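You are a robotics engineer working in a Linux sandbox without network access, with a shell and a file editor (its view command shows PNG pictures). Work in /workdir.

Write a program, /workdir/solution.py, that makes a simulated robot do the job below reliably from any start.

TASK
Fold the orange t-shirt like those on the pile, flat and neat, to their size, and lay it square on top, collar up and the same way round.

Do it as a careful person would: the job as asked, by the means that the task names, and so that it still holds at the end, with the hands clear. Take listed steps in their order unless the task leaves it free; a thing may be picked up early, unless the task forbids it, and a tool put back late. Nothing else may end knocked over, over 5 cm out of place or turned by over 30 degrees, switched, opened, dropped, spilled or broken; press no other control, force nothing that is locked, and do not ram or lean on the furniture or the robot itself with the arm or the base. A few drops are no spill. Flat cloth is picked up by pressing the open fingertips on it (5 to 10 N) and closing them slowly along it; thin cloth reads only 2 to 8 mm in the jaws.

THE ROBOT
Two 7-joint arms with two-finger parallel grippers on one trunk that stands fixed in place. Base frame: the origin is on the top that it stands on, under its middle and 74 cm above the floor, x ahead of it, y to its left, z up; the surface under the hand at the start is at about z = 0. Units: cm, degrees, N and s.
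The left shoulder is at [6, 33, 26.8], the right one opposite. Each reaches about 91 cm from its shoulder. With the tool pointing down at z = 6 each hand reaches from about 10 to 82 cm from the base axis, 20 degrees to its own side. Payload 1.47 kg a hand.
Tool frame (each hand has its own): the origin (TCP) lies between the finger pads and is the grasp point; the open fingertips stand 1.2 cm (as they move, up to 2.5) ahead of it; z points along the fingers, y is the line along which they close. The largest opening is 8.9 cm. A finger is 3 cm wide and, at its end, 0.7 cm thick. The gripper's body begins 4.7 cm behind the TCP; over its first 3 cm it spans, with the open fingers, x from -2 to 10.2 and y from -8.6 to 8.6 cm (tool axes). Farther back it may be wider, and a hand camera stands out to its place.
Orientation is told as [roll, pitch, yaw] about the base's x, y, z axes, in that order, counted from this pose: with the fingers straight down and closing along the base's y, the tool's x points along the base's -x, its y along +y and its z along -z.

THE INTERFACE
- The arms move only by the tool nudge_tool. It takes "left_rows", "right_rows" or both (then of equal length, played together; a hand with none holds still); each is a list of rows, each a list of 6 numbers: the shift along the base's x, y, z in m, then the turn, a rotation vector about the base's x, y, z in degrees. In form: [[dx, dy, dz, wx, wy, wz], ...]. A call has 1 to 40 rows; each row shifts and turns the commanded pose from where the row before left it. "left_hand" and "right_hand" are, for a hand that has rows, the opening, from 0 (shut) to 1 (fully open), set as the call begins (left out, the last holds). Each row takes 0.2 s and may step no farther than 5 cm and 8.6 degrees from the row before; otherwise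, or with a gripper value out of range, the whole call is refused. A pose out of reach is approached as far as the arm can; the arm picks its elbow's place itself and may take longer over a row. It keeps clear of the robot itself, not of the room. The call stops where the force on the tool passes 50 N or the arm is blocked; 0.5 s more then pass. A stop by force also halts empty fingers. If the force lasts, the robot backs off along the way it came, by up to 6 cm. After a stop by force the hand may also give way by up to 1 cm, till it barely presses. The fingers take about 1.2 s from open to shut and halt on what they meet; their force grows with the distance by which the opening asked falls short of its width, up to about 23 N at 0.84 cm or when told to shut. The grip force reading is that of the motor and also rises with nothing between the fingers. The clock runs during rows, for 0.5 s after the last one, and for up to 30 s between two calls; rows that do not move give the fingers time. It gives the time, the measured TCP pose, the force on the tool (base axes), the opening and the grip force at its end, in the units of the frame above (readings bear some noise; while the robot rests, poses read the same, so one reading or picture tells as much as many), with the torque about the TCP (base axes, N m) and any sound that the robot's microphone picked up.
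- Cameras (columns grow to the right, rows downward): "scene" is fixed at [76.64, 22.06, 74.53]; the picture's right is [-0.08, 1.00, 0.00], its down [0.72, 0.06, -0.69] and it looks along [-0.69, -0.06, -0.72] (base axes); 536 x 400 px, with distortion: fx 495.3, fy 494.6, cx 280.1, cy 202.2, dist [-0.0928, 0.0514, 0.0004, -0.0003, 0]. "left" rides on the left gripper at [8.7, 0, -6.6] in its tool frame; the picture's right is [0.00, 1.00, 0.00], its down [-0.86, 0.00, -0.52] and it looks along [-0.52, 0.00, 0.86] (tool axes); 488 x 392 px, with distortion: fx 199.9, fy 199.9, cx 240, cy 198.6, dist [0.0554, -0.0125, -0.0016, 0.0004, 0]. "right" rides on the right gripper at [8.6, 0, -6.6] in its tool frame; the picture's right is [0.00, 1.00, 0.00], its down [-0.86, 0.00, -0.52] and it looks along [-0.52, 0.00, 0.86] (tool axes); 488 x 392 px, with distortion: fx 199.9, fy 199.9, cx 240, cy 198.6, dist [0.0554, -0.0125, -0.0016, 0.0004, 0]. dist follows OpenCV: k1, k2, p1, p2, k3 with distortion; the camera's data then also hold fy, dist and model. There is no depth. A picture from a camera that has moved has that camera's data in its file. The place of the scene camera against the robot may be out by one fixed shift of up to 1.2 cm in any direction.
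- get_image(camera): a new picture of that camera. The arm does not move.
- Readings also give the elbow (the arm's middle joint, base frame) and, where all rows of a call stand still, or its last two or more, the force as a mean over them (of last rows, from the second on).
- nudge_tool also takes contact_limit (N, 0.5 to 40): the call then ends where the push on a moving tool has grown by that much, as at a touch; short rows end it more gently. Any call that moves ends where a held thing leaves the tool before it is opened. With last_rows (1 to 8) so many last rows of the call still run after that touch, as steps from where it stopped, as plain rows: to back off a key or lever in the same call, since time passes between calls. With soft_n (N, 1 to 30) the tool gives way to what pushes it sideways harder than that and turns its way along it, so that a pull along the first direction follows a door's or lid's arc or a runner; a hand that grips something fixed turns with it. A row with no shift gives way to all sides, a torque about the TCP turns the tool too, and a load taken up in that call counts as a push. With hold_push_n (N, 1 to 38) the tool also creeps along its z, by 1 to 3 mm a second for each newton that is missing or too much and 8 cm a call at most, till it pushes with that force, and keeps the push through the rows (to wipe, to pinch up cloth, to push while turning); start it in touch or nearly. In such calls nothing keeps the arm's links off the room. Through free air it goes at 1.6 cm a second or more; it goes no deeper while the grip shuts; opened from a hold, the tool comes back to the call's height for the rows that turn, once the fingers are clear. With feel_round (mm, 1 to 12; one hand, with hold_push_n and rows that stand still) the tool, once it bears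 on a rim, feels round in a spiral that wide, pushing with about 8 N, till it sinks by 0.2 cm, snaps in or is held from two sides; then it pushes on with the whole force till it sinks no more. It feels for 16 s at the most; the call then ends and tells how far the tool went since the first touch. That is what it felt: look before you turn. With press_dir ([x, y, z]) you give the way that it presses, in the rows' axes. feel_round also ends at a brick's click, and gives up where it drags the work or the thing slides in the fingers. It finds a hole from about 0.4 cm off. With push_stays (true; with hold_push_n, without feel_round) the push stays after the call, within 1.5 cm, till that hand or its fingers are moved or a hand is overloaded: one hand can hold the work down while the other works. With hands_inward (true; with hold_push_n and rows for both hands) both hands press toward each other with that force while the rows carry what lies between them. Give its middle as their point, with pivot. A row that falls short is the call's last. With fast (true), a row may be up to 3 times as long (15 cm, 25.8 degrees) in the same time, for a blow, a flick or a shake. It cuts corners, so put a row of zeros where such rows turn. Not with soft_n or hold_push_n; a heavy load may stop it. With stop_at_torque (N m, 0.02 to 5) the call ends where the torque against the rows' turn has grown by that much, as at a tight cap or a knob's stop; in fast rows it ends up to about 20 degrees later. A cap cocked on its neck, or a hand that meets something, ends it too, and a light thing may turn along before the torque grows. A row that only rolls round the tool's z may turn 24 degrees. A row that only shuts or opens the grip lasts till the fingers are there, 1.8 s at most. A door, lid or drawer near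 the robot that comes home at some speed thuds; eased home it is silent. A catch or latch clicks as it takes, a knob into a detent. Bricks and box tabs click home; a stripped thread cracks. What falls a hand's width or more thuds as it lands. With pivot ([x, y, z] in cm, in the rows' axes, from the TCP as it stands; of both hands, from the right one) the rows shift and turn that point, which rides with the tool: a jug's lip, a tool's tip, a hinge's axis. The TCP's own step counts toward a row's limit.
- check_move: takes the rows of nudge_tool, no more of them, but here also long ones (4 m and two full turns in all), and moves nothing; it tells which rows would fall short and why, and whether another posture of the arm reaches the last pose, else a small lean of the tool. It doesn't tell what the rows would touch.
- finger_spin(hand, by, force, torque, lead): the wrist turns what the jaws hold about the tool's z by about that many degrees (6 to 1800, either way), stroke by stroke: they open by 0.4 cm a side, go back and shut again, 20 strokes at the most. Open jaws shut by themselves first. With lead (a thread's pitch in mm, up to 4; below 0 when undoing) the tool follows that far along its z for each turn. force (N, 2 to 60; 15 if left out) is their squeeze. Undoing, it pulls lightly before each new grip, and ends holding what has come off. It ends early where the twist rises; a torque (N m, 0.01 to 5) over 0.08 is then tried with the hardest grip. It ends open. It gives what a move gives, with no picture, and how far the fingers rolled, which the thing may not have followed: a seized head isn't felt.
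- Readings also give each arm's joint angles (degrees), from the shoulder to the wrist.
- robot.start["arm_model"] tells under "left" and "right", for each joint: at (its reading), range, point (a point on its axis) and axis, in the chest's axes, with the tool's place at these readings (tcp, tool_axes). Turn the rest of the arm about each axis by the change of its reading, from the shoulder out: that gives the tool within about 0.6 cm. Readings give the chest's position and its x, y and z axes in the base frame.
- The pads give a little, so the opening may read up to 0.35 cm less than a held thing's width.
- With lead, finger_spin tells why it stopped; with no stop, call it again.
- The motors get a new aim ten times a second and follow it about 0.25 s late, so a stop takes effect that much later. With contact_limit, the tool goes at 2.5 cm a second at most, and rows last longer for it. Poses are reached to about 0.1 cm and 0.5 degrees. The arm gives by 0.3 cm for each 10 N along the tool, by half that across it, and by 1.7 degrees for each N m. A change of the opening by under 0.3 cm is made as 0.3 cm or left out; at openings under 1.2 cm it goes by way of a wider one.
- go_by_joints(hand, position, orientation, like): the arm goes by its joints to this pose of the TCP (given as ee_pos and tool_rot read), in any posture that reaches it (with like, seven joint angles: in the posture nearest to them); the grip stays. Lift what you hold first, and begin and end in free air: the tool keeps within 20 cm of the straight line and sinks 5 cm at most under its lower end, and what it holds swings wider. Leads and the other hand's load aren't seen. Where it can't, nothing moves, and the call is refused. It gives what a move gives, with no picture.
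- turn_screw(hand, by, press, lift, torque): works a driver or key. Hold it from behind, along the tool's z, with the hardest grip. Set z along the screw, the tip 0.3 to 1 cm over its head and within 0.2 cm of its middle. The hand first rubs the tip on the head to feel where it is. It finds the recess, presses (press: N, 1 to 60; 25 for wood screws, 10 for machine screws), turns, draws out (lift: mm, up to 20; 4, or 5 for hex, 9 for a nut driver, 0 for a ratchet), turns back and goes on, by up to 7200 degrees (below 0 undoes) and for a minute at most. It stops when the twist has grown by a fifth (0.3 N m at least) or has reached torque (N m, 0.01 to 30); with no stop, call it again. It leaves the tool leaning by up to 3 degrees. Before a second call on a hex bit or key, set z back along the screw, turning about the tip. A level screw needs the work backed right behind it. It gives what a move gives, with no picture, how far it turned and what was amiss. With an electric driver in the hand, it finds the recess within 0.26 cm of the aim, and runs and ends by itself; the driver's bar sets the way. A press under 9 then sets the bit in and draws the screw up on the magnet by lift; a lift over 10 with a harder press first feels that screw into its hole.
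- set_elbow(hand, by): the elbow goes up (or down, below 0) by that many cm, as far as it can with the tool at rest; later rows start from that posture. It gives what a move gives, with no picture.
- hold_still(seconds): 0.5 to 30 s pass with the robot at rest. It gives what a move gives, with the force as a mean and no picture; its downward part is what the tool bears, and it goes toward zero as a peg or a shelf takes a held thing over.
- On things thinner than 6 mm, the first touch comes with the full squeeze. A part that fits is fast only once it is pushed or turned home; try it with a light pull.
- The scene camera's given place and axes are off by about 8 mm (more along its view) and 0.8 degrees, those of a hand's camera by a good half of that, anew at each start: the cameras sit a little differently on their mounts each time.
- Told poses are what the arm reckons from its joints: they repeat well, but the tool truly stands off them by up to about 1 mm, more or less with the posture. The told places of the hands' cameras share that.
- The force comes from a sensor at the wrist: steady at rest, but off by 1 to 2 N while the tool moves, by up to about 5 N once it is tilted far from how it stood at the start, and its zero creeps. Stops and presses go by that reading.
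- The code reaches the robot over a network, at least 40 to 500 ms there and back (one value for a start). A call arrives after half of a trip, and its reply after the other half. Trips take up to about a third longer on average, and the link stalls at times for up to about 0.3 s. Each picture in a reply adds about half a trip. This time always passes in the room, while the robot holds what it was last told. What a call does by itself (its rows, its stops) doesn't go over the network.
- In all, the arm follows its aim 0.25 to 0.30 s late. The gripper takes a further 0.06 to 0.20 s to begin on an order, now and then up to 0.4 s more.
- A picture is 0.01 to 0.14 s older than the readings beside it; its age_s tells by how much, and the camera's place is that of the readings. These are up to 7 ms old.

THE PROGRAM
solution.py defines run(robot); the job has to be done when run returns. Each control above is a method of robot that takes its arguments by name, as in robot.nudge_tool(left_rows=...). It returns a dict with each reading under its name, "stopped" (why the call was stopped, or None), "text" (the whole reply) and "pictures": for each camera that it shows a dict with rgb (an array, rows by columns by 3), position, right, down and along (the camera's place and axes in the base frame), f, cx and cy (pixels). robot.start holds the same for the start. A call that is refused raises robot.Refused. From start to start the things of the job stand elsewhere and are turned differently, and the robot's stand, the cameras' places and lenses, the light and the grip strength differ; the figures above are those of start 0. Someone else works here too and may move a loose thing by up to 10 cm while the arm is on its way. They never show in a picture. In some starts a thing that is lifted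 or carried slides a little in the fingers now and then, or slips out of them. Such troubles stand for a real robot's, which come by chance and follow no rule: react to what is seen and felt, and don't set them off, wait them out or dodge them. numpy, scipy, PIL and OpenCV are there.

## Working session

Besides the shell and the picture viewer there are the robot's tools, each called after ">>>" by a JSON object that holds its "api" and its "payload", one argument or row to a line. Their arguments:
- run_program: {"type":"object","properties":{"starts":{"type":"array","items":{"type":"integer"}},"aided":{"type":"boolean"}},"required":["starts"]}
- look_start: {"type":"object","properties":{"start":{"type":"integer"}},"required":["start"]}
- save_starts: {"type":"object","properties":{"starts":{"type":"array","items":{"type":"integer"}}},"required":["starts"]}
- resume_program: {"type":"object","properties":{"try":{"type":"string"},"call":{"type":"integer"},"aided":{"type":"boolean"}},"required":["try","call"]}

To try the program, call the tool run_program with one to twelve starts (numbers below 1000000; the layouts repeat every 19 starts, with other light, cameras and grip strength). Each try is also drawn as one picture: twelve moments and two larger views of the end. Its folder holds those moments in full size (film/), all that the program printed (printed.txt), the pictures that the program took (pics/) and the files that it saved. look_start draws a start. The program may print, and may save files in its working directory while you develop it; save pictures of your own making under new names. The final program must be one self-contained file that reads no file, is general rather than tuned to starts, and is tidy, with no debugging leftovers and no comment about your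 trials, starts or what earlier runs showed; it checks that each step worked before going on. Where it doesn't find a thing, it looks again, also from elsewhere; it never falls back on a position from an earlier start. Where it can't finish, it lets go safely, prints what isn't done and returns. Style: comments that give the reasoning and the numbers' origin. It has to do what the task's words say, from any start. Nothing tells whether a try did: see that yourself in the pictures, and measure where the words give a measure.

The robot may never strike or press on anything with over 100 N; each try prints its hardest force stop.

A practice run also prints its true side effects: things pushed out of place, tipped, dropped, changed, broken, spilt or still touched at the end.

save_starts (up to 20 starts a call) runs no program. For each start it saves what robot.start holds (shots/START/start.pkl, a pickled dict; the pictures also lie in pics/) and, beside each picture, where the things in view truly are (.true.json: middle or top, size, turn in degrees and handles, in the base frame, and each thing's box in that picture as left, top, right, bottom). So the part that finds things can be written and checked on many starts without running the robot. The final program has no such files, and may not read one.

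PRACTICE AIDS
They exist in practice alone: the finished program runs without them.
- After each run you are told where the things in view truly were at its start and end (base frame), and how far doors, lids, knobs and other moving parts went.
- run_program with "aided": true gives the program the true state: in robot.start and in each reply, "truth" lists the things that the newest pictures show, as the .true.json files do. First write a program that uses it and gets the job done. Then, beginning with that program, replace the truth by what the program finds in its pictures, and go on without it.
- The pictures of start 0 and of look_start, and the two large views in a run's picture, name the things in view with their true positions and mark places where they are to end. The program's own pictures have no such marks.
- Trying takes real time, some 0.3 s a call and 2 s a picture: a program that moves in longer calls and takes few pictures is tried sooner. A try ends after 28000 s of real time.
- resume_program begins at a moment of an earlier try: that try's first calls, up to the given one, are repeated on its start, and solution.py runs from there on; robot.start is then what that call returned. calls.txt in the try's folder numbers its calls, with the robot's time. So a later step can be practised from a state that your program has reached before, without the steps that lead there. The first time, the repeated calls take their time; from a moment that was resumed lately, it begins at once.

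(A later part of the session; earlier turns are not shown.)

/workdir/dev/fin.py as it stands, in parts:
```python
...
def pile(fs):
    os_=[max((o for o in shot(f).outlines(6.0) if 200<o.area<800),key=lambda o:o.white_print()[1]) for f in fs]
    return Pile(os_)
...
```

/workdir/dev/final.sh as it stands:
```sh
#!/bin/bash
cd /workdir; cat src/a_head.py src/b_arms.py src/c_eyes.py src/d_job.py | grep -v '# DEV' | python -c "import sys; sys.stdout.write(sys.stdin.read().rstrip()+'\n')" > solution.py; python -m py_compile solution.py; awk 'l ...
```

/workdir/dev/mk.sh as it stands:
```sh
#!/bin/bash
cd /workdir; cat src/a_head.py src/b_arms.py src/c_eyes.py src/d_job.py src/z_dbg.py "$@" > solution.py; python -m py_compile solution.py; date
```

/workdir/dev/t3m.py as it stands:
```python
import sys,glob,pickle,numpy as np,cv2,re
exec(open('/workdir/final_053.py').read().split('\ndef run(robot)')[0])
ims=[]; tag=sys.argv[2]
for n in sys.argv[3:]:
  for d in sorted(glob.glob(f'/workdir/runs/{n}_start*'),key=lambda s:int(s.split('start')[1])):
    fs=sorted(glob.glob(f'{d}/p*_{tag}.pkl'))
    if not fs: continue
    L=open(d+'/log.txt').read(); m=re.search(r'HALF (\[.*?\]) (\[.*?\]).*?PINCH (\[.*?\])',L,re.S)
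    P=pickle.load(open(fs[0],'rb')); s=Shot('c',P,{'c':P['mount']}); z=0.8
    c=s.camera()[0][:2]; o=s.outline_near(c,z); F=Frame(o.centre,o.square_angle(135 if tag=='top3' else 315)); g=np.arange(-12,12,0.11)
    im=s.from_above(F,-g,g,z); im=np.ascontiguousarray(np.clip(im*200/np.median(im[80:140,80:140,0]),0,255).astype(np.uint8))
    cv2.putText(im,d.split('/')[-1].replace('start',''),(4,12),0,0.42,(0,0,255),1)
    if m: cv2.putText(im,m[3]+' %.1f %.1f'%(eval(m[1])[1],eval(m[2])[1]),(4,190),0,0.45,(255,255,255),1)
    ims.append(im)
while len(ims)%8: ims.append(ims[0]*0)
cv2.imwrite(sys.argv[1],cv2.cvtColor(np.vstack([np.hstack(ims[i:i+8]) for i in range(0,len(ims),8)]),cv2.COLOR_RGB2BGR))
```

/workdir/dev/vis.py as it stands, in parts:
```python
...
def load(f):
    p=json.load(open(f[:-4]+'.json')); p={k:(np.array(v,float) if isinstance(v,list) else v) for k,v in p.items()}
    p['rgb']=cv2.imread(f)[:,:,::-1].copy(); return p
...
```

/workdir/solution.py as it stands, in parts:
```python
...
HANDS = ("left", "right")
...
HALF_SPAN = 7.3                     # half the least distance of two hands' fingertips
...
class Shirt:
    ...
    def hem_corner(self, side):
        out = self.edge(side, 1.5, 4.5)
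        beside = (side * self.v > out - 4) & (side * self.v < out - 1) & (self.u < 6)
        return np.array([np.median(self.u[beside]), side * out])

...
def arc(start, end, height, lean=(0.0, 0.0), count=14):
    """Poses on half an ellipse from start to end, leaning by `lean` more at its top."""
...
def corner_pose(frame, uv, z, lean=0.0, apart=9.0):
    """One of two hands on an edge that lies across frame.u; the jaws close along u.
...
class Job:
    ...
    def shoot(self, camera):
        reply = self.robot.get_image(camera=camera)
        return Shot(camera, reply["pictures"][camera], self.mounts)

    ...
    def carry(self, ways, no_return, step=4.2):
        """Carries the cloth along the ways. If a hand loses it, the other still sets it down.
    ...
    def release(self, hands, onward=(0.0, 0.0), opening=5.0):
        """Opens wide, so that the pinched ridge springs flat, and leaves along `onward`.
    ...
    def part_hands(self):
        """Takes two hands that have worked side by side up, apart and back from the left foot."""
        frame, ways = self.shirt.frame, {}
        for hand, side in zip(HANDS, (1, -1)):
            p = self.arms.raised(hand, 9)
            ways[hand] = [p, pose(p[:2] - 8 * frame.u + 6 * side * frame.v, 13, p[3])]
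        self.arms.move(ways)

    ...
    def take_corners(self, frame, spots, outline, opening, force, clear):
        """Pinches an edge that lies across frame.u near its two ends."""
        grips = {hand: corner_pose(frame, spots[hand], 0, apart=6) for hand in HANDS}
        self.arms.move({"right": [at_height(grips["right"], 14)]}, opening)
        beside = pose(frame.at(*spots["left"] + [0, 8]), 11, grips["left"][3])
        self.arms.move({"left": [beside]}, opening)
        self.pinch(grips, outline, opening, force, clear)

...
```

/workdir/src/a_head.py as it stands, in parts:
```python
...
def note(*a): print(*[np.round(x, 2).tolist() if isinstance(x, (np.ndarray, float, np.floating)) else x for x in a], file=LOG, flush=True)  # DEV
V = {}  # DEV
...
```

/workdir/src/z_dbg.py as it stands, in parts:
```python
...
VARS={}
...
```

View /workdir/tmp/b.png

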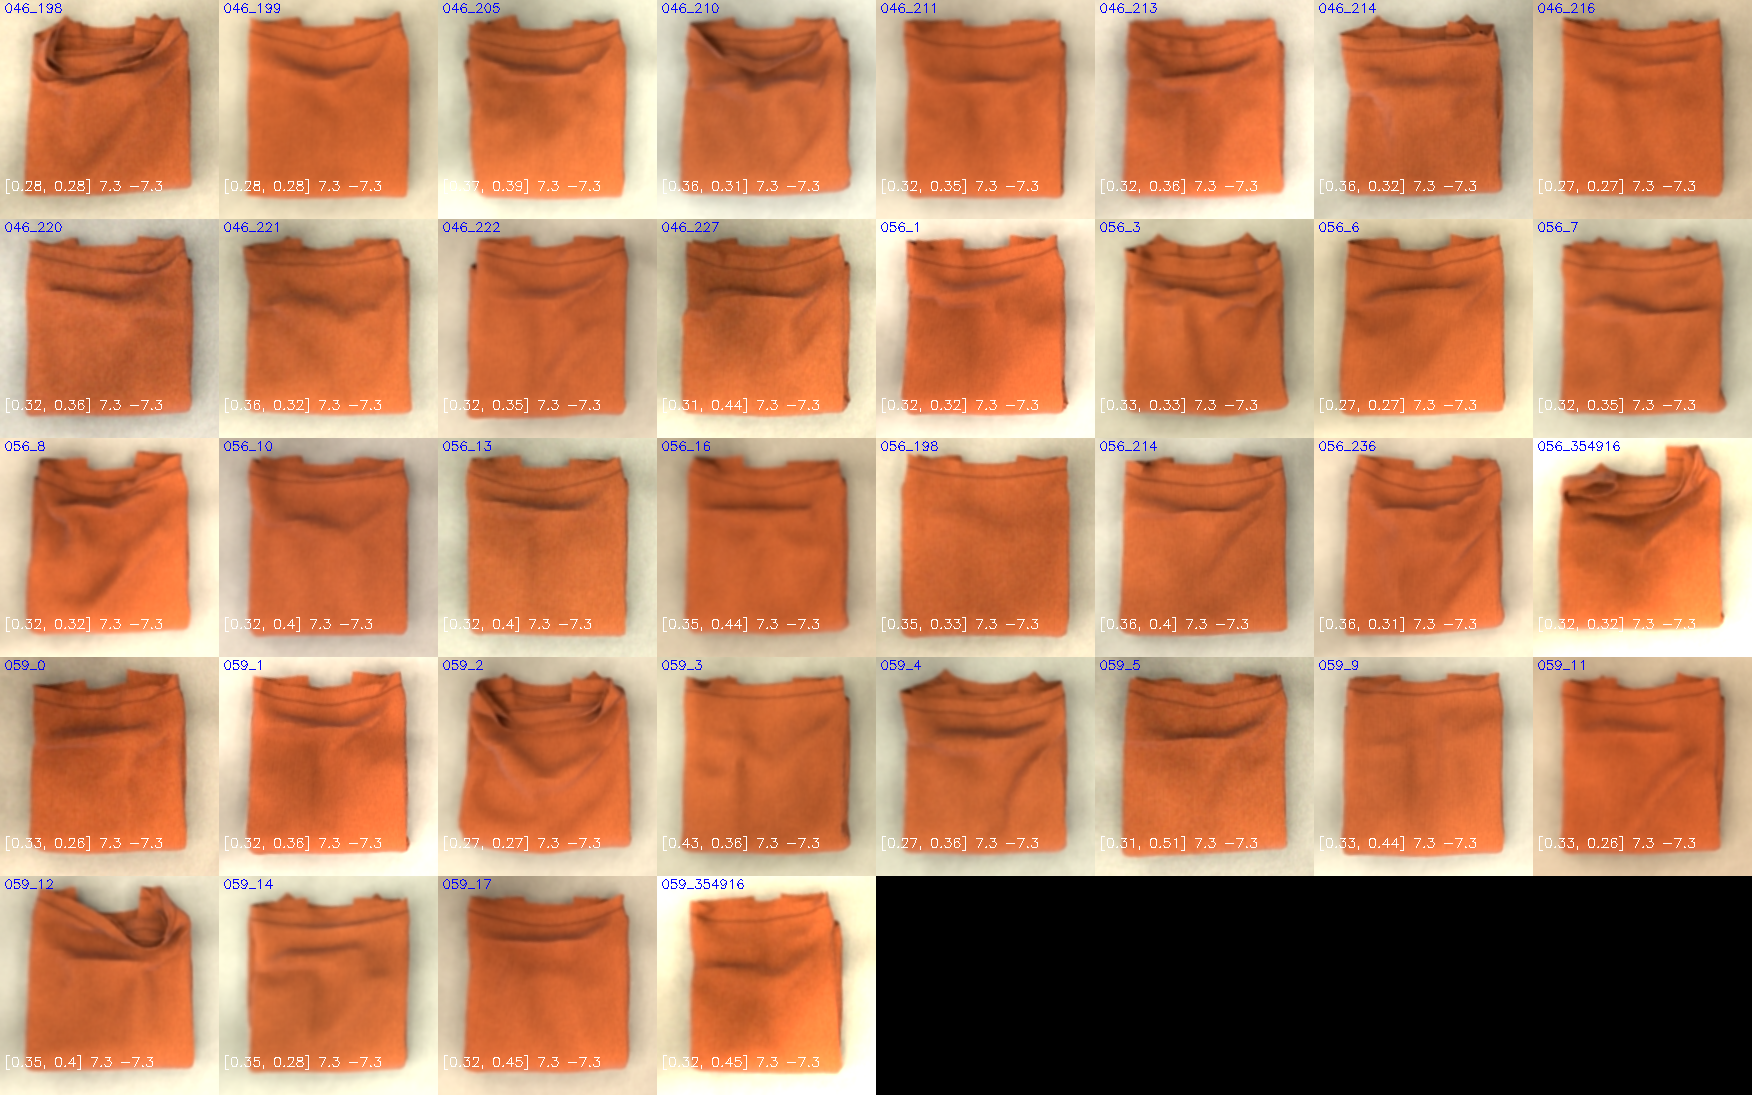

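```bash
cd /workdir; python - <<'E'
import glob,re
for d in sorted(glob.glob('runs/046_start*')+glob.glob('runs/056_start*')+glob.glob('runs/059_start*')):
    L=open(d+'/log.txt').read()
    m=re.findall(r'SHIRT top1 .* len ([\d.]+) edges- (\[.*?\]) edges\+ (\[.*?\])',L)[-1]
    h=re.search(r'HALF (\[.*?\]) (\[.*?\]).*?PINCH (\[.*?\])',L,re.S)
    seg=L[L.index('HALF'):L.index('PACKET top3')]
    F=re.findall(r'\n     [lr] \[.*?\] F (\[.*?\]) w ([\d.]+)',seg[seg.index('PINCH'):])
    t4=re.findall(r'PACKET top4 .* size ([\d.]+) ([\d.]+) fill ([\d.]+)',L)[-1]
    print(d[5:].ljust(16),'edges-',[round(x,1) for x in eval(m[1])],'+',[round(x,1) for x in eval(m[2])],'u',eval(h[1])[0],eval(h[2])[0],h[3],'t4',t4[0],t4[1],'w',[w for f,w in F[:6]][-2:], '<<<' if d[5:] in('046_start198','046_start210','056_start354916','059_start2','059_start12') else '')
E
sed -n '/HALF/,/PACKET top3/p' runs/059_start12/log.txt | cut -c1-150; cat dev/lg.sh dev/resume.py | head -40; ls runs/059_start12/film
```

```text
046_start198     edges- [8.4, 8.9, 9.0, 8.8, 8.4] + [8.6, 8.9, 8.9, 8.7, 8.5] u 1.05 0.84 [0.28, 0.28] t4 19.58 21.69 w ['4.95', '4.95'] <<<
046_start199     edges- [8.7, 8.6, 8.3, 7.8, 8.0] + [8.3, 8.5, 8.5, 8.2, 8.0] u 0.89 0.91 [0.28, 0.28] t4 18.19 20.83 w ['5.0', '4.96'] 
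046_start205     edges- [7.4, 7.2, 6.9, 6.3, 7.2] + [8.9, 9.1, 9.1, 8.7, 8.4] u 1.07 0.82 [0.37, 0.39] t4 18.57 20.55 w ['4.99', '4.99'] 
046_start210     edges- [8.5, 8.7, 8.9, 9.0, 8.6] + [8.6, 8.9, 8.9, 8.7, 8.7] u 0.93 0.87 [0.36, 0.31] t4 18.58 21.05 w ['4.96', '5.01'] <<<
046_start211     edges- [8.3, 8.7, 8.8, 8.7, 8.4] + [8.2, 8.7, 8.7, 8.5, 8.4] u 1.02 0.93 [0.32, 0.35] t4 18.2 21.32 w ['4.99', '4.96'] 
046_start213     edges- [8.3, 8.7, 8.7, 8.7, 8.4] + [7.9, 8.4, 8.5, 8.3, 8.1] u 1.04 0.91 [0.32, 0.36] t4 18.03 20.88 w ['5.04', '5.0'] 
046_start214     edges- [7.7, 7.7, 7.8, 7.7, 7.5] + [8.6, 8.8, 8.9, 8.7, 8.7] u 0.97 0.77 [0.36, 0.32] t4 18.48 21.88 w ['4.96', '5.04'] 
046_start216     edges- [8.4, 8.7, 8.7, 8.8, 8.5] + [8.1, 8.7, 8.7, 8.4, 8.3] u 1.01 0.91 [0.27, 0.27] t4 18.22 21.32 w ['4.98', '4.98'] 
046_start220     edges- [8.7, 9.0, 9.1, 9.0, 8.8] + [8.3, 8.7, 8.7, 8.4, 8.3] u 0.91 0.91 [0.32, 0.36] t4 18.78 20.97 w ['5.0', '4.96'] 
046_start221     edges- [8.6, 9.0, 9.2, 9.1, 8.8] + [8.4, 8.5, 8.5, 8.4, 8.4] u 0.84 0.96 [0.36, 0.32] t4 18.28 21.11 w ['4.96', '5.04'] 
046_start222     edges- [8.3, 8.6, 8.6, 8.6, 8.3] + [8.0, 8.4, 8.5, 8.3, 8.2] u 0.99 0.84 [0.32, 0.35] t4 18.63 20.9 w ['4.99', '4.96'] 
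046_start227     edges- [8.9, 9.1, 9.3, 9.3, 9.1] + [8.3, 8.7, 8.7, 8.5, 8.4] u 0.8 0.89 [0.31, 0.44] t4 18.5 20.33 w ['5.0', '5.03'] 
056_start1       edges- [8.3, 8.8, 8.9, 8.8, 8.6] + [8.2, 8.5, 8.6, 8.5, 8.3] u 0.85 0.97 [0.32, 0.32] t4 18.14 21.21 w ['4.96', '5.04'] 
056_start10      edges- [8.3, 8.6, 8.6, 8.6, 8.3] + [8.4, 8.8, 8.8, 8.6, 8.5] u 1.07 0.8 [0.32, 0.4] t4 17.92 21.25 w ['4.96', '5.0'] 
056_start13      edges- [8.4, 8.6, 8.7, 8.7, 8.5] + [8.1, 8.3, 8.4, 8.2, 8.1] u 0.93 0.9 [0.32, 0.4] t4 17.96 21.03 w ['5.0', '5.0'] 
056_start16      edges- [8.6, 8.8, 8.9, 8.9, 8.6] + [8.1, 8.5, 8.6, 8.4, 8.2] u 0.97 0.85 [0.35, 0.44] t4 18.64 21.05 w ['4.95', '4.95'] 
056_start198     edges- [9.2, 9.2, 9.3, 9.3, 9.2] + [8.7, 8.8, 8.8, 8.6, 8.6] u 0.93 0.93 [0.35, 0.33] t4 18.49 20.81 w ['5.05', '4.95'] 
056_start214     edges- [8.7, 9.0, 9.2, 9.1, 8.8] + [8.4, 8.8, 8.8, 8.6, 8.4] u 0.9 0.91 [0.36, 0.4] t4 18.3 21.04 w ['5.04', '5.0'] 
056_start236     edges- [7.9, 8.0, 8.0, 7.9, 7.7] + [8.8, 8.9, 8.9, 8.8, 8.7] u 0.93 0.96 [0.36, 0.31] t4 18.25 21.16 w ['5.04', '5.04'] 
056_start3       edges- [8.3, 8.6, 8.6, 8.6, 8.3] + [8.5, 8.8, 8.9, 8.6, 8.5] u 1.03 0.88 [0.33, 0.33] t4 19.6 22.27 w ['5.05', '5.02'] 
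056_start354916  edges- [8.6, 8.8, 8.8, 8.4, 8.2] + [8.5, 8.7, 8.6, 8.3, 8.1] u 0.98 0.83 [0.32, 0.32] t4 17.87 20.36 w ['4.96', '4.99'] <<<
056_start6       edges- [8.6, 8.9, 9.0, 8.8, 8.6] + [8.3, 8.6, 8.6, 8.5, 8.3] u 1.05 0.77 [0.27, 0.27] t4 18.58 21.3 w ['4.96', '4.96'] 
056_start7       edges- [8.4, 8.8, 8.9, 8.8, 8.6] + [8.2, 8.5, 8.5, 8.3, 8.2] u 0.91 0.99 [0.32, 0.35] t4 18.42 21.84 w ['4.97', '4.97'] 
056_start8       edges- [8.3, 8.6, 8.7, 8.6, 8.6] + [8.0, 8.4, 8.5, 8.3, 8.2] u 0.84 0.91 [0.32, 0.32] t4 17.98 20.98 w ['5.0', '4.97'] 
059_start0       edges- [8.5, 8.7, 8.8, 8.7, 8.2] + [7.3, 7.3, 7.4, 7.3, 7.3] u 0.93 0.92 [0.33, 0.26] t4 17.39 21.56 w ['4.95', '4.95'] 
059_start1       edges- [8.5, 8.9, 9.1, 9.0, 8.7] + [7.8, 8.3, 8.5, 8.2, 8.0] u 0.94 0.99 [0.32, 0.36] t4 18.17 21.24 w ['5.0', '4.96'] 
059_start11      edges- [8.5, 8.9, 9.0, 8.8, 8.5] + [8.3, 8.6, 8.5, 8.6, 8.6] u 1.04 0.85 [0.33, 0.26] t4 18.34 21.33 w ['4.95', '4.95'] 
059_start12      edges- [8.8, 9.1, 9.1, 8.9, 8.6] + [8.4, 8.7, 8.8, 8.5, 8.4] u 1.06 0.88 [0.35, 0.4] t4 21.24 20.5 w ['5.0', '5.0'] <<<
059_start14      edges- [8.3, 8.8, 8.9, 9.0, 8.9] + [7.7, 8.2, 8.3, 8.2, 8.0] u 0.96 0.99 [0.35, 0.28] t4 17.83 21.13 w ['4.95', '5.0'] 
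059_start17      edges- [8.6, 8.9, 9.0, 9.0, 8.7] + [8.2, 8.6, 8.6, 8.5, 8.3] u 0.97 0.89 [0.32, 0.45] t4 18.11 21.01 w ['4.99', '4.99'] 
059_start2       edges- [9.0, 9.3, 9.3, 9.2, 8.9] + [8.3, 8.6, 8.6, 8.5, 8.3] u 0.92 0.83 [0.27, 0.27] t4 19.05 21.73 w ['4.95', '4.95'] <<<
059_start3       edges- [8.7, 8.8, 8.8, 8.8, 8.5] + [8.4, 8.7, 8.8, 8.5, 8.5] u 1.07 0.75 [0.43, 0.36] t4 18.92 21.17 w ['5.02', '5.05'] 
059_start354916  edges- [7.0, 7.2, 7.0, 6.6, 7.4] + [8.3, 8.8, 8.8, 8.5, 8.2] u 1.0 0.9 [0.32, 0.45] t4 16.82 20.44 w ['4.96', '4.99'] 
059_start4       edges- [8.6, 8.7, 8.7, 8.7, 8.4] + [8.5, 8.7, 8.7, 8.5, 8.3] u 0.85 0.91 [0.27, 0.36] t4 18.7 21.61 w ['4.96', '4.96'] 
059_start5       edges- [8.6, 8.8, 9.0, 8.9, 8.6] + [8.6, 8.9, 8.8, 8.6, 8.4] u 0.96 0.9 [0.31, 0.51] t4 18.38 20.78 w ['5.03', '5.0'] 
059_start9       edges- [8.4, 8.8, 8.9, 8.8, 8.6] + [8.0, 8.3, 8.3, 8.2, 8.1] u 1.01 0.97 [0.33, 0.44] t4 17.82 20.47 w ['5.04', '5.04'] 
HALF [1.06, 7.3] [0.88, -7.3]
[64] t=122.2 real=802 {'right_rows': 12, 'right_hand': 2.8} 
     r [42.3, -6.9, 14.1, -134.4, 4.3, 4.3] F [0.2, -0.2, -0.2] w 2.8 g 0.1 q [32, -4, 3, 134, 1, 44, -11]
[65] t=125.4 real=805 {'left_rows': 12, 'left_hand': 2.8} 
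     l [58.1, 9.4, 11.1, -134.3, -0.1, 0.2] F [0.1, 0.4, 0.0] w 2.75 g 0.2 q [23, 24, 0, 99, 0, 55, 70]
[66] t=126.8 real=808 {'left_rows': 3, 'left_hand': 2.8, 'right_rows': 3, 'right_hand': 2.8} 
     l [52.3, 3.6, 3.1, -134.8, -4.4, -4.3] F [-0.1, 0.3, 0.5] w 2.75 g 0.0 q [25, 29, 4, 107, 5, 45, 71]
     r [42.4, -6.9, 3.3, -134.6, 4.4, 4.3] F [0.2, -0.2, -0.1] w 2.8 g 0.0 q [31, 9, 3, 139, 1, 25, -11]
[67] pic left hover
share left 0.86
[68] pic right hover
share right 1.0
[69] t=128.7 real=820 {'left_rows': 1, 'right_rows': 1} 
     l [52.4, 3.5, 1.3, -134.9, -4.4, -4.3] F [-0.2, 0.6, 0.3] w 2.75 g 0.0 q [25, 31, 4, 107, 5, 43, 71]
     r [42.1, -7.0, 1.2, -134.5, 4.0, 4.2] F [0.2, 0.1, -0.5] w 2.8 g 0.0 q [31, 12, 3, 139, 0, 21, -11]
[70] t=130.7 real=854 {'hold_push_n': 6, 'left_rows': 6, 'right_rows': 6} 
     l [52.3, 3.5, 0.4, -134.8, -4.5, -4.3] F [-1.7, 1.4, 7.1] w 2.8 g 1.3 q [26, 32, 4, 107, 5, 42, 71]
     r [42.3, -6.8, 0.3, -134.5, 3.9, 4.4] F [-1.8, -1.6, 6.9] w 2.85 g 0.0 q [31, 14, 3, 139, 1, 20, -11]
[71] t=132.4 real=892 {'hold_push_n': 6, 'left_rows': 2, 'left_hand': 0.0, 'right_rows': 2, 'right_hand': 0.0} 
     l [52.4, 3.5, 0.4, -134.8, -3.9, -4.1] F [-0.9, 1.5, 5.5] w 0.35 g 28.1 q [26, 32, 4, 107, 4, 41, 71]
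     r [42.4, -6.8, 0.3, -134.8, 4.2, 4.3] F [-0.2, 0.7, 5.1] w 0.4 g 28.2 q [31, 14, 3, 139, 0, 20, -10]
[72] t=133.4 real=913 {'left_rows': 1, 'right_rows': 1} 
     l [52.4, 3.5, 0.4, -134.8, -3.9, -4.1] F [-1.0, 1.4, 5.5] w 0.35 g 27.7 q [26, 32, 4, 107, 4, 41, 71]
     r [42.4, -6.8, 0.3, -134.8, 4.2, 4.3] F [-0.5, 0.8, 5.2] w 0.4 g 28.7 q [31, 14, 3, 139, 0, 20, -10]
PINCH [0.35, 0.4]
[73] t=136.4 real=980 {'left_rows': 11, 'right_rows': 11} 
     l [41.2, 15.1, 14.1, -134.2, -20.8, 7.0] F [-1.5, -1.6, 1.0] w 0.35 g 27.7 q [22, 9, 3, 115, 2, 77, 70]
     r [30.3, 4.1, 14.2, -134.3, -7.9, 20.3] F [1.5, 0.8, -0.8] w 0.4 g 28.2 q [33, -7, 14, 139, 32, 42, -20]
[74] t=139.4 real=1039 {'left_rows': 10, 'right_rows': 10} 
     l [29.9, 26.4, 3.3, -135.0, -34.8, 21.9] F [-2.0, -2.1, 0.9] w 0.35 g 28.3 q [20, 13, 1, 134, -7, 72, 72]
     r [19.0, 15.5, 3.4, -134.8, -22.0, 34.4] F [1.2, 0.3, -0.6] w 0.4 g 27.9 q [40, 18, 25, 133, 78, 26, -52]
[75] t=141.2 real=1073 {'left_rows': 1, 'left_hand': 5.0, 'right_rows': 1, 'right_hand': 5.0} 
     l [29.9, 26.4, 3.3, -134.9, -35.0, 22.2] F [-1.5, -1.4, 1.0] w 5.0 g 0.0 q [20, 14, 1, 134, -7, 72, 72]
     r [18.9, 15.5, 3.3, -134.8, -22.0, 34.4] F [0.2, -0.5, -0.5] w 5.0 g 0.1 q [40, 18, 25, 134, 78, 26, -52]
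[76] t=146.2 real=1102 {'left_rows': 21, 'right_rows': 21} 
     l [28.9, 27.5, 8.0, -135.0, -34.7, 22.1] F [-1.2, -1.2, 0.7] w 5.0 g 0.1 q [19, 5, 1, 136, -7, 78, 70]
     r [17.9, 16.5, 7.9, -134.6, -22.3, 34.4] F [0.4, -0.4, -0.4] w 5.0 g 0.1 q [40, 11, 27, 134, 71, 29, -42]
[77] t=148.4 real=1104 {'left_rows': 7, 'right_rows': 7} 
     l [38.8, 26.1, 12.9, -134.9, -3.3, 0.7] F [0.0, 0.1, 0.1] w 5.0 g 0.1 q [16, -17, -4, 147, -1, 53, 58]
     r [19.3, 6.6, 13.0, -134.8, 0.2, 0.2] F [0.2, 0.1, -0.2] w 5.0 g 0.0 q [43, -5, 27, 134, 2, 49, 24]
[78] t=150.8 real=1106 {'left_rows': 8, 'left_hand': 8.9, 'right_rows': 8, 'right_hand': 8.9} 
     l [60.0, 44.0, 19.9, -134.8, -0.4, 0.1] F [0.1, 0.0, 0.2] w 8.88 g 0.1 q [3, 16, -16, 97, 5, 67, 30]
     r [19.3, 6.7, 14.1, -134.8, 0.2, 0.2] F [0.6, -0.1, -0.2] w 8.88 g 0.1 q [43, -6, 27, 133, 3, 51, 23]
[79] t=152.2 real=1108 {'hand': 'left'} 
     l [60.0, 44.0, 19.9, -134.8, -0.4, 0.1] F [-0.2, 0.5, 0.3] w 8.88 g 0.0 q [-10, 16, 0, 97, 0, 67, 33]
[80] t=155.5 real=1111 {'right_rows': 12, 'right_hand': 8.9} 
     r [33.2, 12.3, 33.0, -224.5, 10.6, -10.2] F [0.3, 0.4, 0.1] w 8.88 g 0.1 q [46, 16, 25, 77, -20, 94, 114]
[81] pic right top2
[82] t=159.0 real=1115 {'right_rows': 12, 'right_hand': 8.9} 
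     r [25.2, 16.4, 21.0, -134.7, 10.8, 10.6] F [0.5, 0.1, 0.0] w 8.88 g 0.1 q [39, 1, 32, 119, -10, 46, 32]
[83] pic right top3
PACKET top3 [26.78, 18.25] 133.62 size 18.39 20.05 fill 0.89 print [-0.74, -0.05] 0.0
#!/bin/bash
# compact log of a run
cut -c1-190 $1/log.txt | sed 's/F \[.*\] w/w/; s/ hand out of reach, approached as far as the arm can//' | awk '/shut/{k=3} /short|stopped/{print;next} /TRUTH/{print;next} k>0&&(/shut/||/^    /){print;k--;next} {k=0}'
# resume.py RUNDIR : prints a dev snippet that restores the job's state from that run's log
import sys,re,ast
t=open(sys.argv[1]+'/log.txt').read()
m=ast.literal_eval(re.search(r'mounts (\[.*?\])',t).group(1))
p=re.findall(r'PILE (\[.*?\]) (\S+) size (\S+) (\S+) top (\S+)',t)[-1]
s=re.findall(r'SHIRT \S+ (\[.*?\]) (\S+) len (\S+)',t)
print(f'''
class NS: pass
def restore(j):
    j.mounts.update(left=np.array({m[:6]}),right=np.array({m[6:]}))
    j.pile=NS(); j.pile.frame=Frame({p[0]},{p[1]}+90); j.pile.width={p[2]}; j.pile.length={p[3]}; j.pile_top={p[4]}
    j.shirt=NS(); j.shirt.frame=Frame({s[-1][0]},{s[-1][1]}); j.shirt.length={s[-1][2]}; j.F0=Frame({s[0][0]},{s[0][1]})
    for h in HANDS:
        q=j.robot.start[h+'_joint angles']; p=j.arms.at[h]
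        p[3]=nearest_turn(p[3],heading(p[:2]-SHOULDER[h])-180+q[6]*(1 if h=='left' else -1))
''')
00_0s.png
01_12s.png
02_30s.png
03_58s.png
04_80s.png
05_99s.png
06_119s.png
07_141s.png
08_170s.png
09_213s.png
10_251s.png
11_295s.png
```

```bash
cd /workdir; cp solution.py final_059.py; cat > tmp/half.py <<'E'
def fold_in_half(self):
    shirt, frame, opening = self.shirt, self.shirt.frame, V.get('op',2.8)
    spots = {}
    for hand, side in zip(HANDS, (1, -1)):
        u, v = shirt.hem_corner(side)
        spots[hand] = np.array([u + opening / 2 - V.get('off',0.4), side * max(side * v - 1.8, HALF_SPAN)])
    note('HALF', spots['left'], spots['right'])
    self.take_corners(frame, spots, shirt.outline, opening, V.get('f',6), 1.2)
    line = shirt.length - self.pile.length - V.get('draw',1.9) - 1.3
    ways = {}
    for hand, (u, v) in spots.items():
        v += np.sign(v) * V.get('spread',0.4)
        start = corner_pose(frame, (u, v), 1.5)
        end = corner_pose(frame, (2 * line - u, v), V.get('z',3.3), lean=V.get('lean',40))
        ways[hand] = [start] + arc(start, end, V.get('h',0.75) * (line - u), count=20)
    self.carry({h:w[:-3] for h,w in ways.items()}, 0.5)
    self.tag='mid'; self.shoot('scene')
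    self.carry({h:w[-3:] for h,w in ways.items()}, 0.0)
    self.tag='down'; self.shoot('scene')
    self.release(HANDS, 0.5 * frame.u)
    self.part_hands()
Job.fold_in_half=fold_in_half
_steps = Job.steps
Job.steps = lambda self: _steps(self)[:6]
Job.flaws = lambda self: []
def finish(j): pass
E
cat > tmp/r.py <<'E'
vs=[dict(op=3.6,f=8,draw=2.5),dict(op=2.8,f=9),dict(op=3.6,f=8,draw=2.5,spread=0.9),dict(spread=1.0)]
VARS.update({k:vs[k%4] for k in range(19)})
E
dev/mk.sh tmp/half.py tmp/r.py
```

```text
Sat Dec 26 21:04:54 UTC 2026
```

>>> {"api": "run_program", "payload": {
  "starts": [247,248,249,250,251,252,253,254,255,256,257,258],
  "aided": true
}}

```text
start 247: the program ran to its end; ended at 214 s after 105 calls; force stops 0; side effects: none; picture: runs/060_start247/film.png
truly, at the start (base frame, cm): orange t-shirt middle [30.0, 16.0, 0.2], its own corners (two of the hem, then the upper outer ends) [[55.3, 13.5, 0.2], [35.2, -8.9, 0.3], [7.1, 5.6, 0.3], [37.8, 39.8, 0.3]], the middle of its top edge [16.6, 28.0, 0.2], 100% lying open; folded orange t-shirt middle [65.9, 45.1, 5.1], turned 34.0 degrees; folded orange t-shirt middle [65.8, 45.6, 3.0], turned 35.0 degrees; folded orange t-shirt middle [65.8, 44.8, 1.0], turned 33.0 degrees; hard hat middle [46.6, 87.7, 7.0], turned 125.0 degrees
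truly, at the end (base frame, cm): orange t-shirt middle [42.3, 24.6, 1.2], its own corners (two of the hem, then the upper outer ends) [[51.1, 24.4, 0.5], [45.1, 14.8, 0.5], [46.2, 26.4, 0.9], [41.5, 19.9, 1.3]], the middle of its top edge [50.6, 17.1, 0.2], 30% lying open; folded orange t-shirt middle [65.9, 45.1, 5.1], turned 34.0 degrees; folded orange t-shirt middle [65.8, 44.8, 1.0], turned 33.0 degrees
The shirt lies folded on the pile.

start 248: the program ran to its end; ended at 197 s after 104 calls; force stops 0; side effects: none; picture: runs/060_start248/film.png
truly, at the start (base frame, cm): orange t-shirt middle [30.2, 14.2, 0.2], its own corners (two of the hem, then the upper outer ends) [[55.7, 13.7, 0.2], [37.4, -10.2, 0.3], [8.2, 2.1, 0.3], [36.2, 38.6, 0.3]], the middle of its top edge [15.9, 25.2, 0.2], 100% lying open; folded orange t-shirt middle [66.7, 46.0, 5.1], turned 20.0 degrees; folded orange t-shirt middle [67.0, 46.4, 3.0], turned 21.0 degrees
truly, at the end (base frame, cm): orange t-shirt middle [41.8, 23.1, 1.2], its own corners (two of the hem, then the upper outer ends) [[51.1, 21.4, 0.7], [45.0, 14.1, 0.7], [46.1, 24.2, 0.8], [42.1, 19.7, 0.9]], the middle of its top edge [50.3, 17.0, 0.2], 30% lying open
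The shirt lies folded on the pile.

start 249: the program ran to its end; ended at 179 s after 104 calls; force stops 0; side effects: none; picture: runs/060_start249/film.png
truly, at the start (base frame, cm): orange t-shirt middle [30.4, 15.2, 0.2], its own corners (two of the hem, then the upper outer ends) [[55.8, 13.8, 0.2], [36.6, -9.4, 0.3], [7.9, 3.9, 0.3], [37.2, 39.4, 0.3]], the middle of its top edge [16.5, 26.7, 0.2], 100% lying open; folded orange t-shirt middle [63.5, 45.1, 5.1], turned 43.0 degrees; folded orange t-shirt middle [63.2, 45.7, 3.0], turned 44.0 degrees; folded orange t-shirt middle [63.2, 44.8, 1.0], turned 42.0 degrees; hard hat middle [46.6, 87.7, 7.0], turned 125.0 degrees
truly, at the end (base frame, cm): orange t-shirt middle [42.2, 23.3, 1.3], its own corners (two of the hem, then the upper outer ends) [[50.5, 22.7, 0.4], [43.3, 14.2, 0.5], [46.7, 25.0, 0.9], [42.2, 19.4, 1.3]], the middle of its top edge [50.8, 15.5, 0.2], 31% lying open
The shirt lies folded on the pile.

start 250: the program ran to its end; ended at 216 s after 105 calls; force stops 0; side effects: none; picture: runs/060_start250/film.png
truly, at the start (base frame, cm): orange t-shirt middle [33.3, 15.7, 0.2], its own corners (two of the hem, then the upper outer ends) [[58.6, 13.3, 0.2], [38.5, -9.1, 0.3], [10.4, 5.4, 0.3], [41.1, 39.6, 0.3]], the middle of its top edge [19.9, 27.8, 0.2], 100% lying open; folded orange t-shirt middle [68.1, 40.9, 5.1], turned 26.0 degrees; folded orange t-shirt middle [68.3, 41.4, 3.0], turned 27.0 degrees
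truly, at the end (base frame, cm): orange t-shirt middle [44.4, 22.5, 1.2], its own corners (two of the hem, then the upper outer ends) [[54.2, 20.1, 0.6], [47.4, 11.9, 0.5], [48.2, 24.9, 1.0], [44.9, 20.5, 0.9]], the middle of its top edge [52.3, 15.8, 0.2], 28% lying open; folded orange t-shirt middle [68.1, 40.6, 1.0], turned 25.0 degrees
The shirt lies folded on the pile.

start 251: the program ran to its end; ended at 228 s after 105 calls; force stops 0; side effects: none; picture: runs/060_start251/film.png
truly, at the start (base frame, cm): orange t-shirt middle [30.1, 12.8, 0.2], its own corners (two of the hem, then the upper outer ends) [[54.5, 5.7, 0.2], [30.6, -12.6, 0.3], [5.7, 6.9, 0.3], [42.3, 34.8, 0.3]], the middle of its top edge [19.2, 27.1, 0.2], 100% lying open; folded orange t-shirt middle [59.7, 40.6, 5.1], turned 19.0 degrees; folded orange t-shirt middle [60.1, 41.0, 3.0], turned 20.0 degrees; folded orange t-shirt middle [59.8, 40.2, 1.0], turned 17.0 degrees
truly, at the end (base frame, cm): orange t-shirt middle [41.2, 16.1, 1.3], its own corners (two of the hem, then the upper outer ends) [[48.2, 13.1, 0.6], [40.9, 6.8, 0.4], [45.0, 15.7, 1.5], [40.4, 10.5, 1.8]], the middle of its top edge [47.8, 7.2, 0.2], 30% lying open
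The shirt lies folded on the pile.

start 252: the program ran to its end; ended at 206 s after 107 calls; force stops 0; side effects: none; picture: runs/060_start252/film.png
truly, at the start (base frame, cm): orange t-shirt middle [33.1, 20.1, 0.2], its own corners (two of the hem, then the upper outer ends) [[58.2, 16.2, 0.2], [36.9, -5.1, 0.3], [9.7, 11.0, 0.3], [42.3, 43.5, 0.3]], the middle of its top edge [20.4, 32.8, 0.2], 100% lying open; folded orange t-shirt middle [61.8, 43.8, 5.1], turned 17.0 degrees; folded orange t-shirt middle [62.2, 44.2, 3.0], turned 18.0 degrees; folded orange t-shirt middle [61.9, 43.3, 1.0], turned 16.0 degrees
truly, at the end (base frame, cm): orange t-shirt middle [40.5, 22.1, 1.2], its own corners (two of the hem, then the upper outer ends) [[48.4, 18.7, 0.5], [41.7, 13.4, 0.5], [45.1, 23.4, 1.0], [39.7, 18.1, 2.0]], the middle of its top edge [47.6, 13.7, 0.2], 30% lying open; folded orange t-shirt middle [61.9, 43.3, 1.0], turned 16.0 degrees
The shirt lies folded on the pile.

start 253: the program ran to its end; ended at 186 s after 105 calls; force stops 0; side effects: none; picture: runs/060_start253/film.png
truly, at the start (base frame, cm): orange t-shirt middle [28.9, 14.2, 0.2], its own corners (two of the hem, then the upper outer ends) [[54.3, 12.2, 0.2], [34.5, -10.6, 0.3], [6.2, 3.4, 0.3], [36.3, 38.2, 0.3]], the middle of its top edge [15.3, 26.0, 0.2], 100% lying open; folded orange t-shirt middle [63.3, 38.9, 5.1], turned 14.0 degrees; folded orange t-shirt middle [63.7, 39.1, 3.0], turned 15.0 degrees; folded orange t-shirt middle [63.2, 38.2, 1.0], turned 13.0 degrees
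truly, at the end (base frame, cm): orange t-shirt middle [38.7, 20.7, 1.2], its own corners (two of the hem, then the upper outer ends) [[47.1, 18.3, 0.6], [41.6, 12.4, 0.5], [43.8, 22.7, 1.1], [37.8, 16.3, 2.0]], the middle of its top edge [47.3, 14.3, 0.2], 29% lying open; folded orange t-shirt middle [63.3, 38.9, 5.1], turned 14.0 degrees; folded orange t-shirt middle [63.2, 38.2, 1.0], turned 13.0 degrees
The shirt lies folded on the pile.

start 254: the program ran to its end; ended at 192 s after 105 calls; force stops 0; side effects: none; picture: runs/060_start254/film.png
truly, at the start (base frame, cm): orange t-shirt middle [31.2, 16.9, 0.2], its own corners (two of the hem, then the upper outer ends) [[56.6, 17.8, 0.2], [39.6, -7.1, 0.3], [9.9, 3.6, 0.3], [35.9, 41.6, 0.3]], the middle of its top edge [16.3, 27.1, 0.2], 100% lying open; folded orange t-shirt middle [63.0, 44.6, 5.1], turned 65.0 degrees; folded orange t-shirt middle [62.4, 44.7, 3.0], turned 66.0 degrees; folded orange t-shirt middle [62.7, 44.0, 1.0], turned 64.0 degrees
truly, at the end (base frame, cm): orange t-shirt middle [39.9, 24.0, 1.3], its own corners (two of the hem, then the upper outer ends) [[49.6, 23.2, 0.6], [44.3, 15.5, 0.5], [42.9, 26.2, 1.2], [39.9, 20.2, 1.1]], the middle of its top edge [48.9, 18.3, 0.2], 28% lying open
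The shirt lies folded on the pile.

start 255: the program ran to its end; ended at 190 s after 105 calls; force stops 0; side effects: none; picture: runs/060_start255/film.png
truly, at the start (base frame, cm): orange t-shirt middle [34.3, 15.1, 0.2], its own corners (two of the hem, then the upper outer ends) [[59.2, 10.4, 0.2], [37.2, -10.1, 0.3], [10.5, 6.8, 0.3], [44.2, 38.2, 0.3]], the middle of its top edge [22.0, 28.3, 0.2], 100% lying open; folded orange t-shirt middle [65.7, 46.2, 5.1], turned 35.0 degrees
truly, at the end (base frame, cm): orange t-shirt middle [47.1, 22.4, 1.2], its own corners (two of the hem, then the upper outer ends) [[55.4, 18.8, 0.6], [49.3, 13.4, 0.5], [51.7, 24.1, 1.0], [45.7, 17.8, 1.3]], the middle of its top edge [54.7, 14.8, 0.2], 29% lying open
The shirt lies folded on the pile.

start 256: the program ran to its end; ended at 225 s after 105 calls; force stops 0; side effects: none; picture: runs/060_start256/film.png
truly, at the start (base frame, cm): orange t-shirt middle [32.3, 13.1, 0.2], its own corners (two of the hem, then the upper outer ends) [[57.6, 10.2, 0.2], [37.1, -11.9, 0.3], [9.2, 3.1, 0.3], [40.6, 36.8, 0.3]], the middle of its top edge [19.1, 25.3, 0.2], 100% lying open; folded orange t-shirt middle [64.7, 41.3, 5.1], turned 57.0 degrees; folded orange t-shirt middle [64.1, 41.5, 3.0], turned 58.0 degrees; folded orange t-shirt middle [64.3, 40.7, 1.0], turned 56.0 degrees; hard hat middle [46.6, 87.7, 7.0], turned 125.0 degrees
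truly, at the end (base frame, cm): orange t-shirt middle [43.0, 20.3, 1.3], its own corners (two of the hem, then the upper outer ends) [[51.2, 16.8, 0.6], [44.8, 11.5, 0.4], [47.7, 22.0, 1.0], [41.8, 16.0, 1.7]], the middle of its top edge [50.7, 12.4, 0.2], 29% lying open
The shirt lies folded on the pile.

start 257: the program ran to its end; ended at 190 s after 105 calls; force stops 0; side effects: none; picture: runs/060_start257/film.png
truly, at the start (base frame, cm): orange t-shirt middle [33.6, 15.4, 0.2], its own corners (two of the hem, then the upper outer ends) [[58.9, 13.8, 0.2], [39.6, -9.3, 0.3], [11.0, 4.3, 0.3], [40.7, 39.6, 0.3]], the middle of its top edge [19.8, 27.0, 0.2], 100% lying open; folded orange t-shirt middle [63.7, 42.6, 5.1], turned 26.0 degrees; folded orange t-shirt middle [63.8, 43.0, 3.0], turned 27.0 degrees; folded orange t-shirt middle [63.6, 42.2, 1.0], turned 25.0 degrees
truly, at the end (base frame, cm): orange t-shirt middle [43.2, 20.9, 1.2], its own corners (two of the hem, then the upper outer ends) [[51.9, 21.2, 0.5], [44.9, 11.6, 0.5], [48.4, 22.3, 0.9], [44.0, 15.6, 1.9]], the middle of its top edge [52.5, 14.4, 0.2], 31% lying open; folded orange t-shirt middle [63.7, 42.6, 5.1], turned 26.0 degrees; folded orange t-shirt middle [63.6, 42.2, 1.0], turned 25.0 degrees
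The shirt lies folded on the pile.

start 258: the program ran to its end; ended at 184 s after 105 calls; force stops 0; side effects: none; picture: runs/060_start258/film.png
truly, at the start (base frame, cm): orange t-shirt middle [30.8, 15.2, 0.2], its own corners (two of the hem, then the upper outer ends) [[56.1, 12.8, 0.2], [36.1, -9.6, 0.3], [7.9, 4.8, 0.3], [38.6, 39.1, 0.3]], the middle of its top edge [17.4, 27.2, 0.2], 100% lying open; folded orange t-shirt middle [64.3, 40.9, 5.1], turned 18.0 degrees; folded orange t-shirt middle [64.6, 41.2, 3.0], turned 19.0 degrees; folded orange t-shirt middle [64.3, 40.4, 1.0], turned 16.0 degrees
truly, at the end (base frame, cm): orange t-shirt middle [41.2, 21.2, 1.2], its own corners (two of the hem, then the upper outer ends) [[50.6, 19.9, 0.5], [44.0, 11.7, 0.5], [45.1, 23.0, 0.9], [39.8, 16.4, 1.9]], the middle of its top edge [48.9, 13.7, 0.2], 29% lying open; folded orange t-shirt middle [64.3, 40.4, 1.0], turned 16.0 degrees
The shirt lies folded on the pile.
```

```bash
cd /workdir; dev/final.sh; python dev/t3m.py tmp/b1.png top3 060; python dev/t3m.py tmp/b2.png top4 060; python - <<'E'
import cv2,numpy as np
def tiles(f):
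    a=cv2.imread(f); n=a.shape[1]//8
    return [a[r*n:(r+1)*n,c*n:(c+1)*n] for r in range(a.shape[0]//n) for c in range(8)][:12]
A,B=tiles('tmp/b1.png'),tiles('tmp/b2.png')
cv2.imwrite('tmp/b.png',np.vstack([np.hstack([np.hstack([A[k],B[k]]) for k in range(v,12,4)]) for v in range(4)]))
E
for f in runs/060_start*/log.txt; do echo $(echo $f | cut -d/ -f2) $(grep VAR $f) $(grep "PACKET top[34]" $f | sed -E 's/.*\] ([0-9.-]+) size ([0-9.]+) ([0-9.]+) fill ([0-9.]+).*/\1 \2x\3 \4 |/') $(grep PINCH $f | sed -n 3,4p); done
```

```text
1062 solution.py
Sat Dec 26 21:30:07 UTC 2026
060_start247 VAR 0 {'op': 3.6, 'f': 8, 'draw': 2.5} 137.68 18.2x19.45 0.93 | 140.93 19.23x21.72 0.88 | PINCH [0.36, 0.52] PINCH [0.64, 0.72]
060_start248 VAR 1 {'op': 2.8, 'f': 9} 143.27 18.46x19.48 0.93 | 143.32 18.87x20.97 0.91 | PINCH [0.33, 0.4] PINCH [0.6, 0.75]
060_start249 VAR 2 {'op': 3.6, 'f': 8, 'draw': 2.5, 'spread': 0.9} 142.78 18.78x19.81 0.9 | 137.23 18.95x22.06 0.89 | PINCH [0.32, 0.4] PINCH [0.4, 0.56]
060_start250 VAR 3 {'spread': 1.0} 142.19 18.34x19.85 0.92 | 140.91 18.47x20.91 0.88 | PINCH [0.31, 0.31] PINCH [0.53, 0.6]
060_start251 VAR 4 {'op': 3.6, 'f': 8, 'draw': 2.5} 129.56 18.4x19.9 0.88 | 126.46 18.5x21.7 0.9 | PINCH [0.32, 0.35] PINCH [0.61, 0.51]
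060_start252 VAR 5 {'op': 2.8, 'f': 9} 134.96 17.75x19.46 0.94 | 130.08 18.6x21.28 0.89 | PINCH [0.36, 0.52] PINCH [0.56, 0.84]
060_start253 VAR 6 {'op': 3.6, 'f': 8, 'draw': 2.5, 'spread': 0.9} 139.18 18.02x19.4 0.92 | 140.18 18.04x21.32 0.89 | PINCH [0.36, 0.36] PINCH [0.61, 0.65]
060_start254 VAR 7 {'spread': 1.0} 147.96 17.91x20.14 0.92 | 147.93 18.02x20.92 0.91 | PINCH [0.36, 0.36] PINCH [0.56, 0.65]
060_start255 VAR 8 {'op': 3.6, 'f': 8, 'draw': 2.5} 133.1 17.92x19.61 0.95 | 133.23 17.93x21.03 0.92 | PINCH [0.37, 0.37] PINCH [0.61, 0.61]
060_start256 VAR 9 {'op': 2.8, 'f': 9} 136.31 18.17x19.33 0.9 | 132.7 18.21x21.17 0.9 | PINCH [0.32, 0.41] PINCH [0.69, 0.69]
060_start257 VAR 10 {'op': 3.6, 'f': 8, 'draw': 2.5, 'spread': 0.9} 144.22 18.86x20.15 0.88 | 144.72 19.18x22.0 0.88 | PINCH [0.41, 0.41] PINCH [0.56, 0.56]
060_start258 VAR 11 {'spread': 1.0} 140.54 18.12x19.59 0.92 | 139.62 18.56x21.49 0.89 | PINCH [0.36, 0.26] PINCH [0.43, 0.56]
```

View /workdir/tmp/b.png

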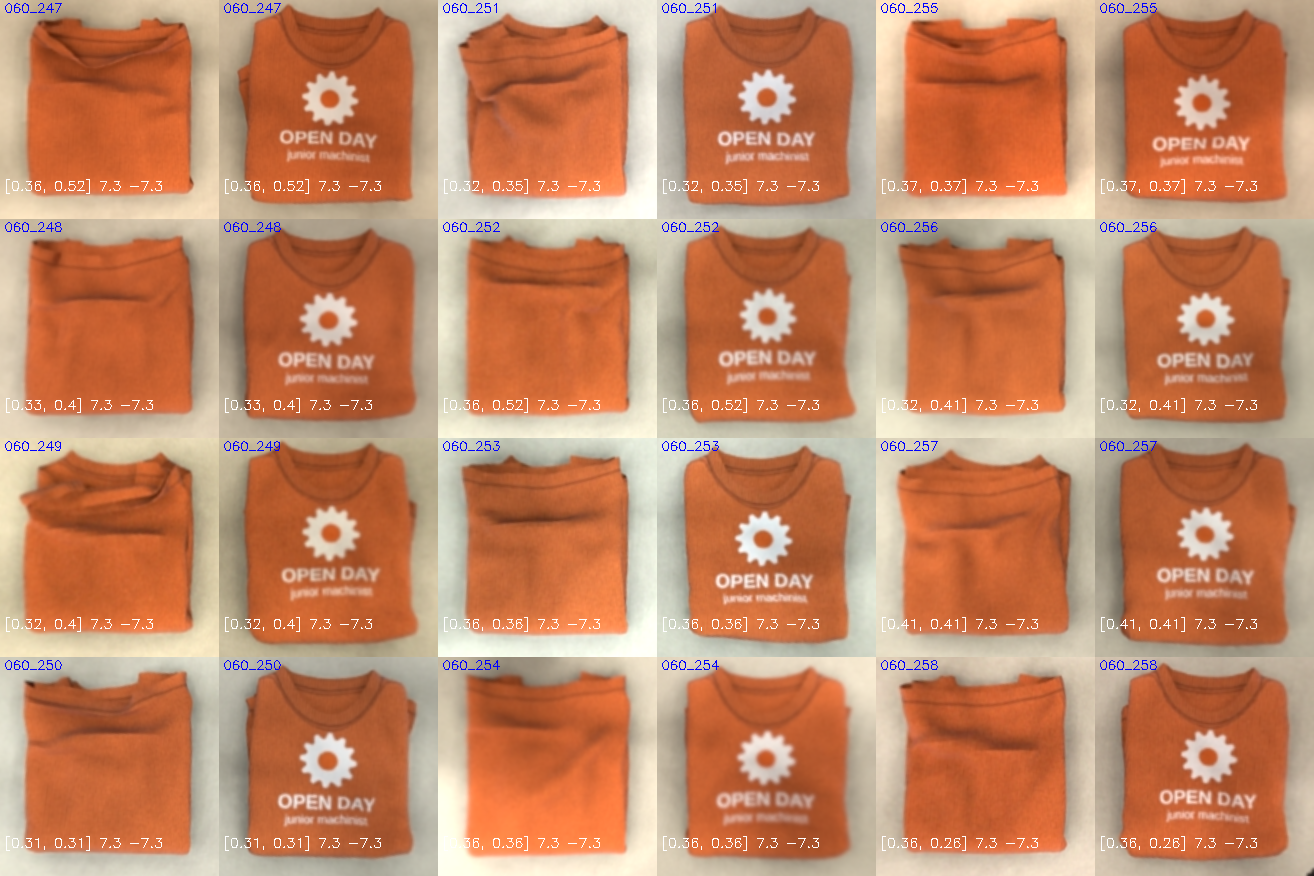

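```bash
cd /workdir; python - <<'E'
import glob,pickle,numpy as np,cv2
rows=[]
for t in('mid','down'):
    ims=[]
    for s in (247,250,254,256):
        P=pickle.load(open(glob.glob(f'runs/060_start{s}/p*_{t}.pkl')[0],'rb'))
        im=np.asarray(P['rgb'])[170:370,130:370]; ims.append(cv2.resize(im,None,fx=1.8,fy=1.8,interpolation=cv2.INTER_CUBIC))
    rows.append(np.hstack(ims))
cv2.imwrite('tmp/b.png',cv2.cvtColor(np.vstack(rows),cv2.COLOR_RGB2BGR))
E
```

```text
(no output)
```

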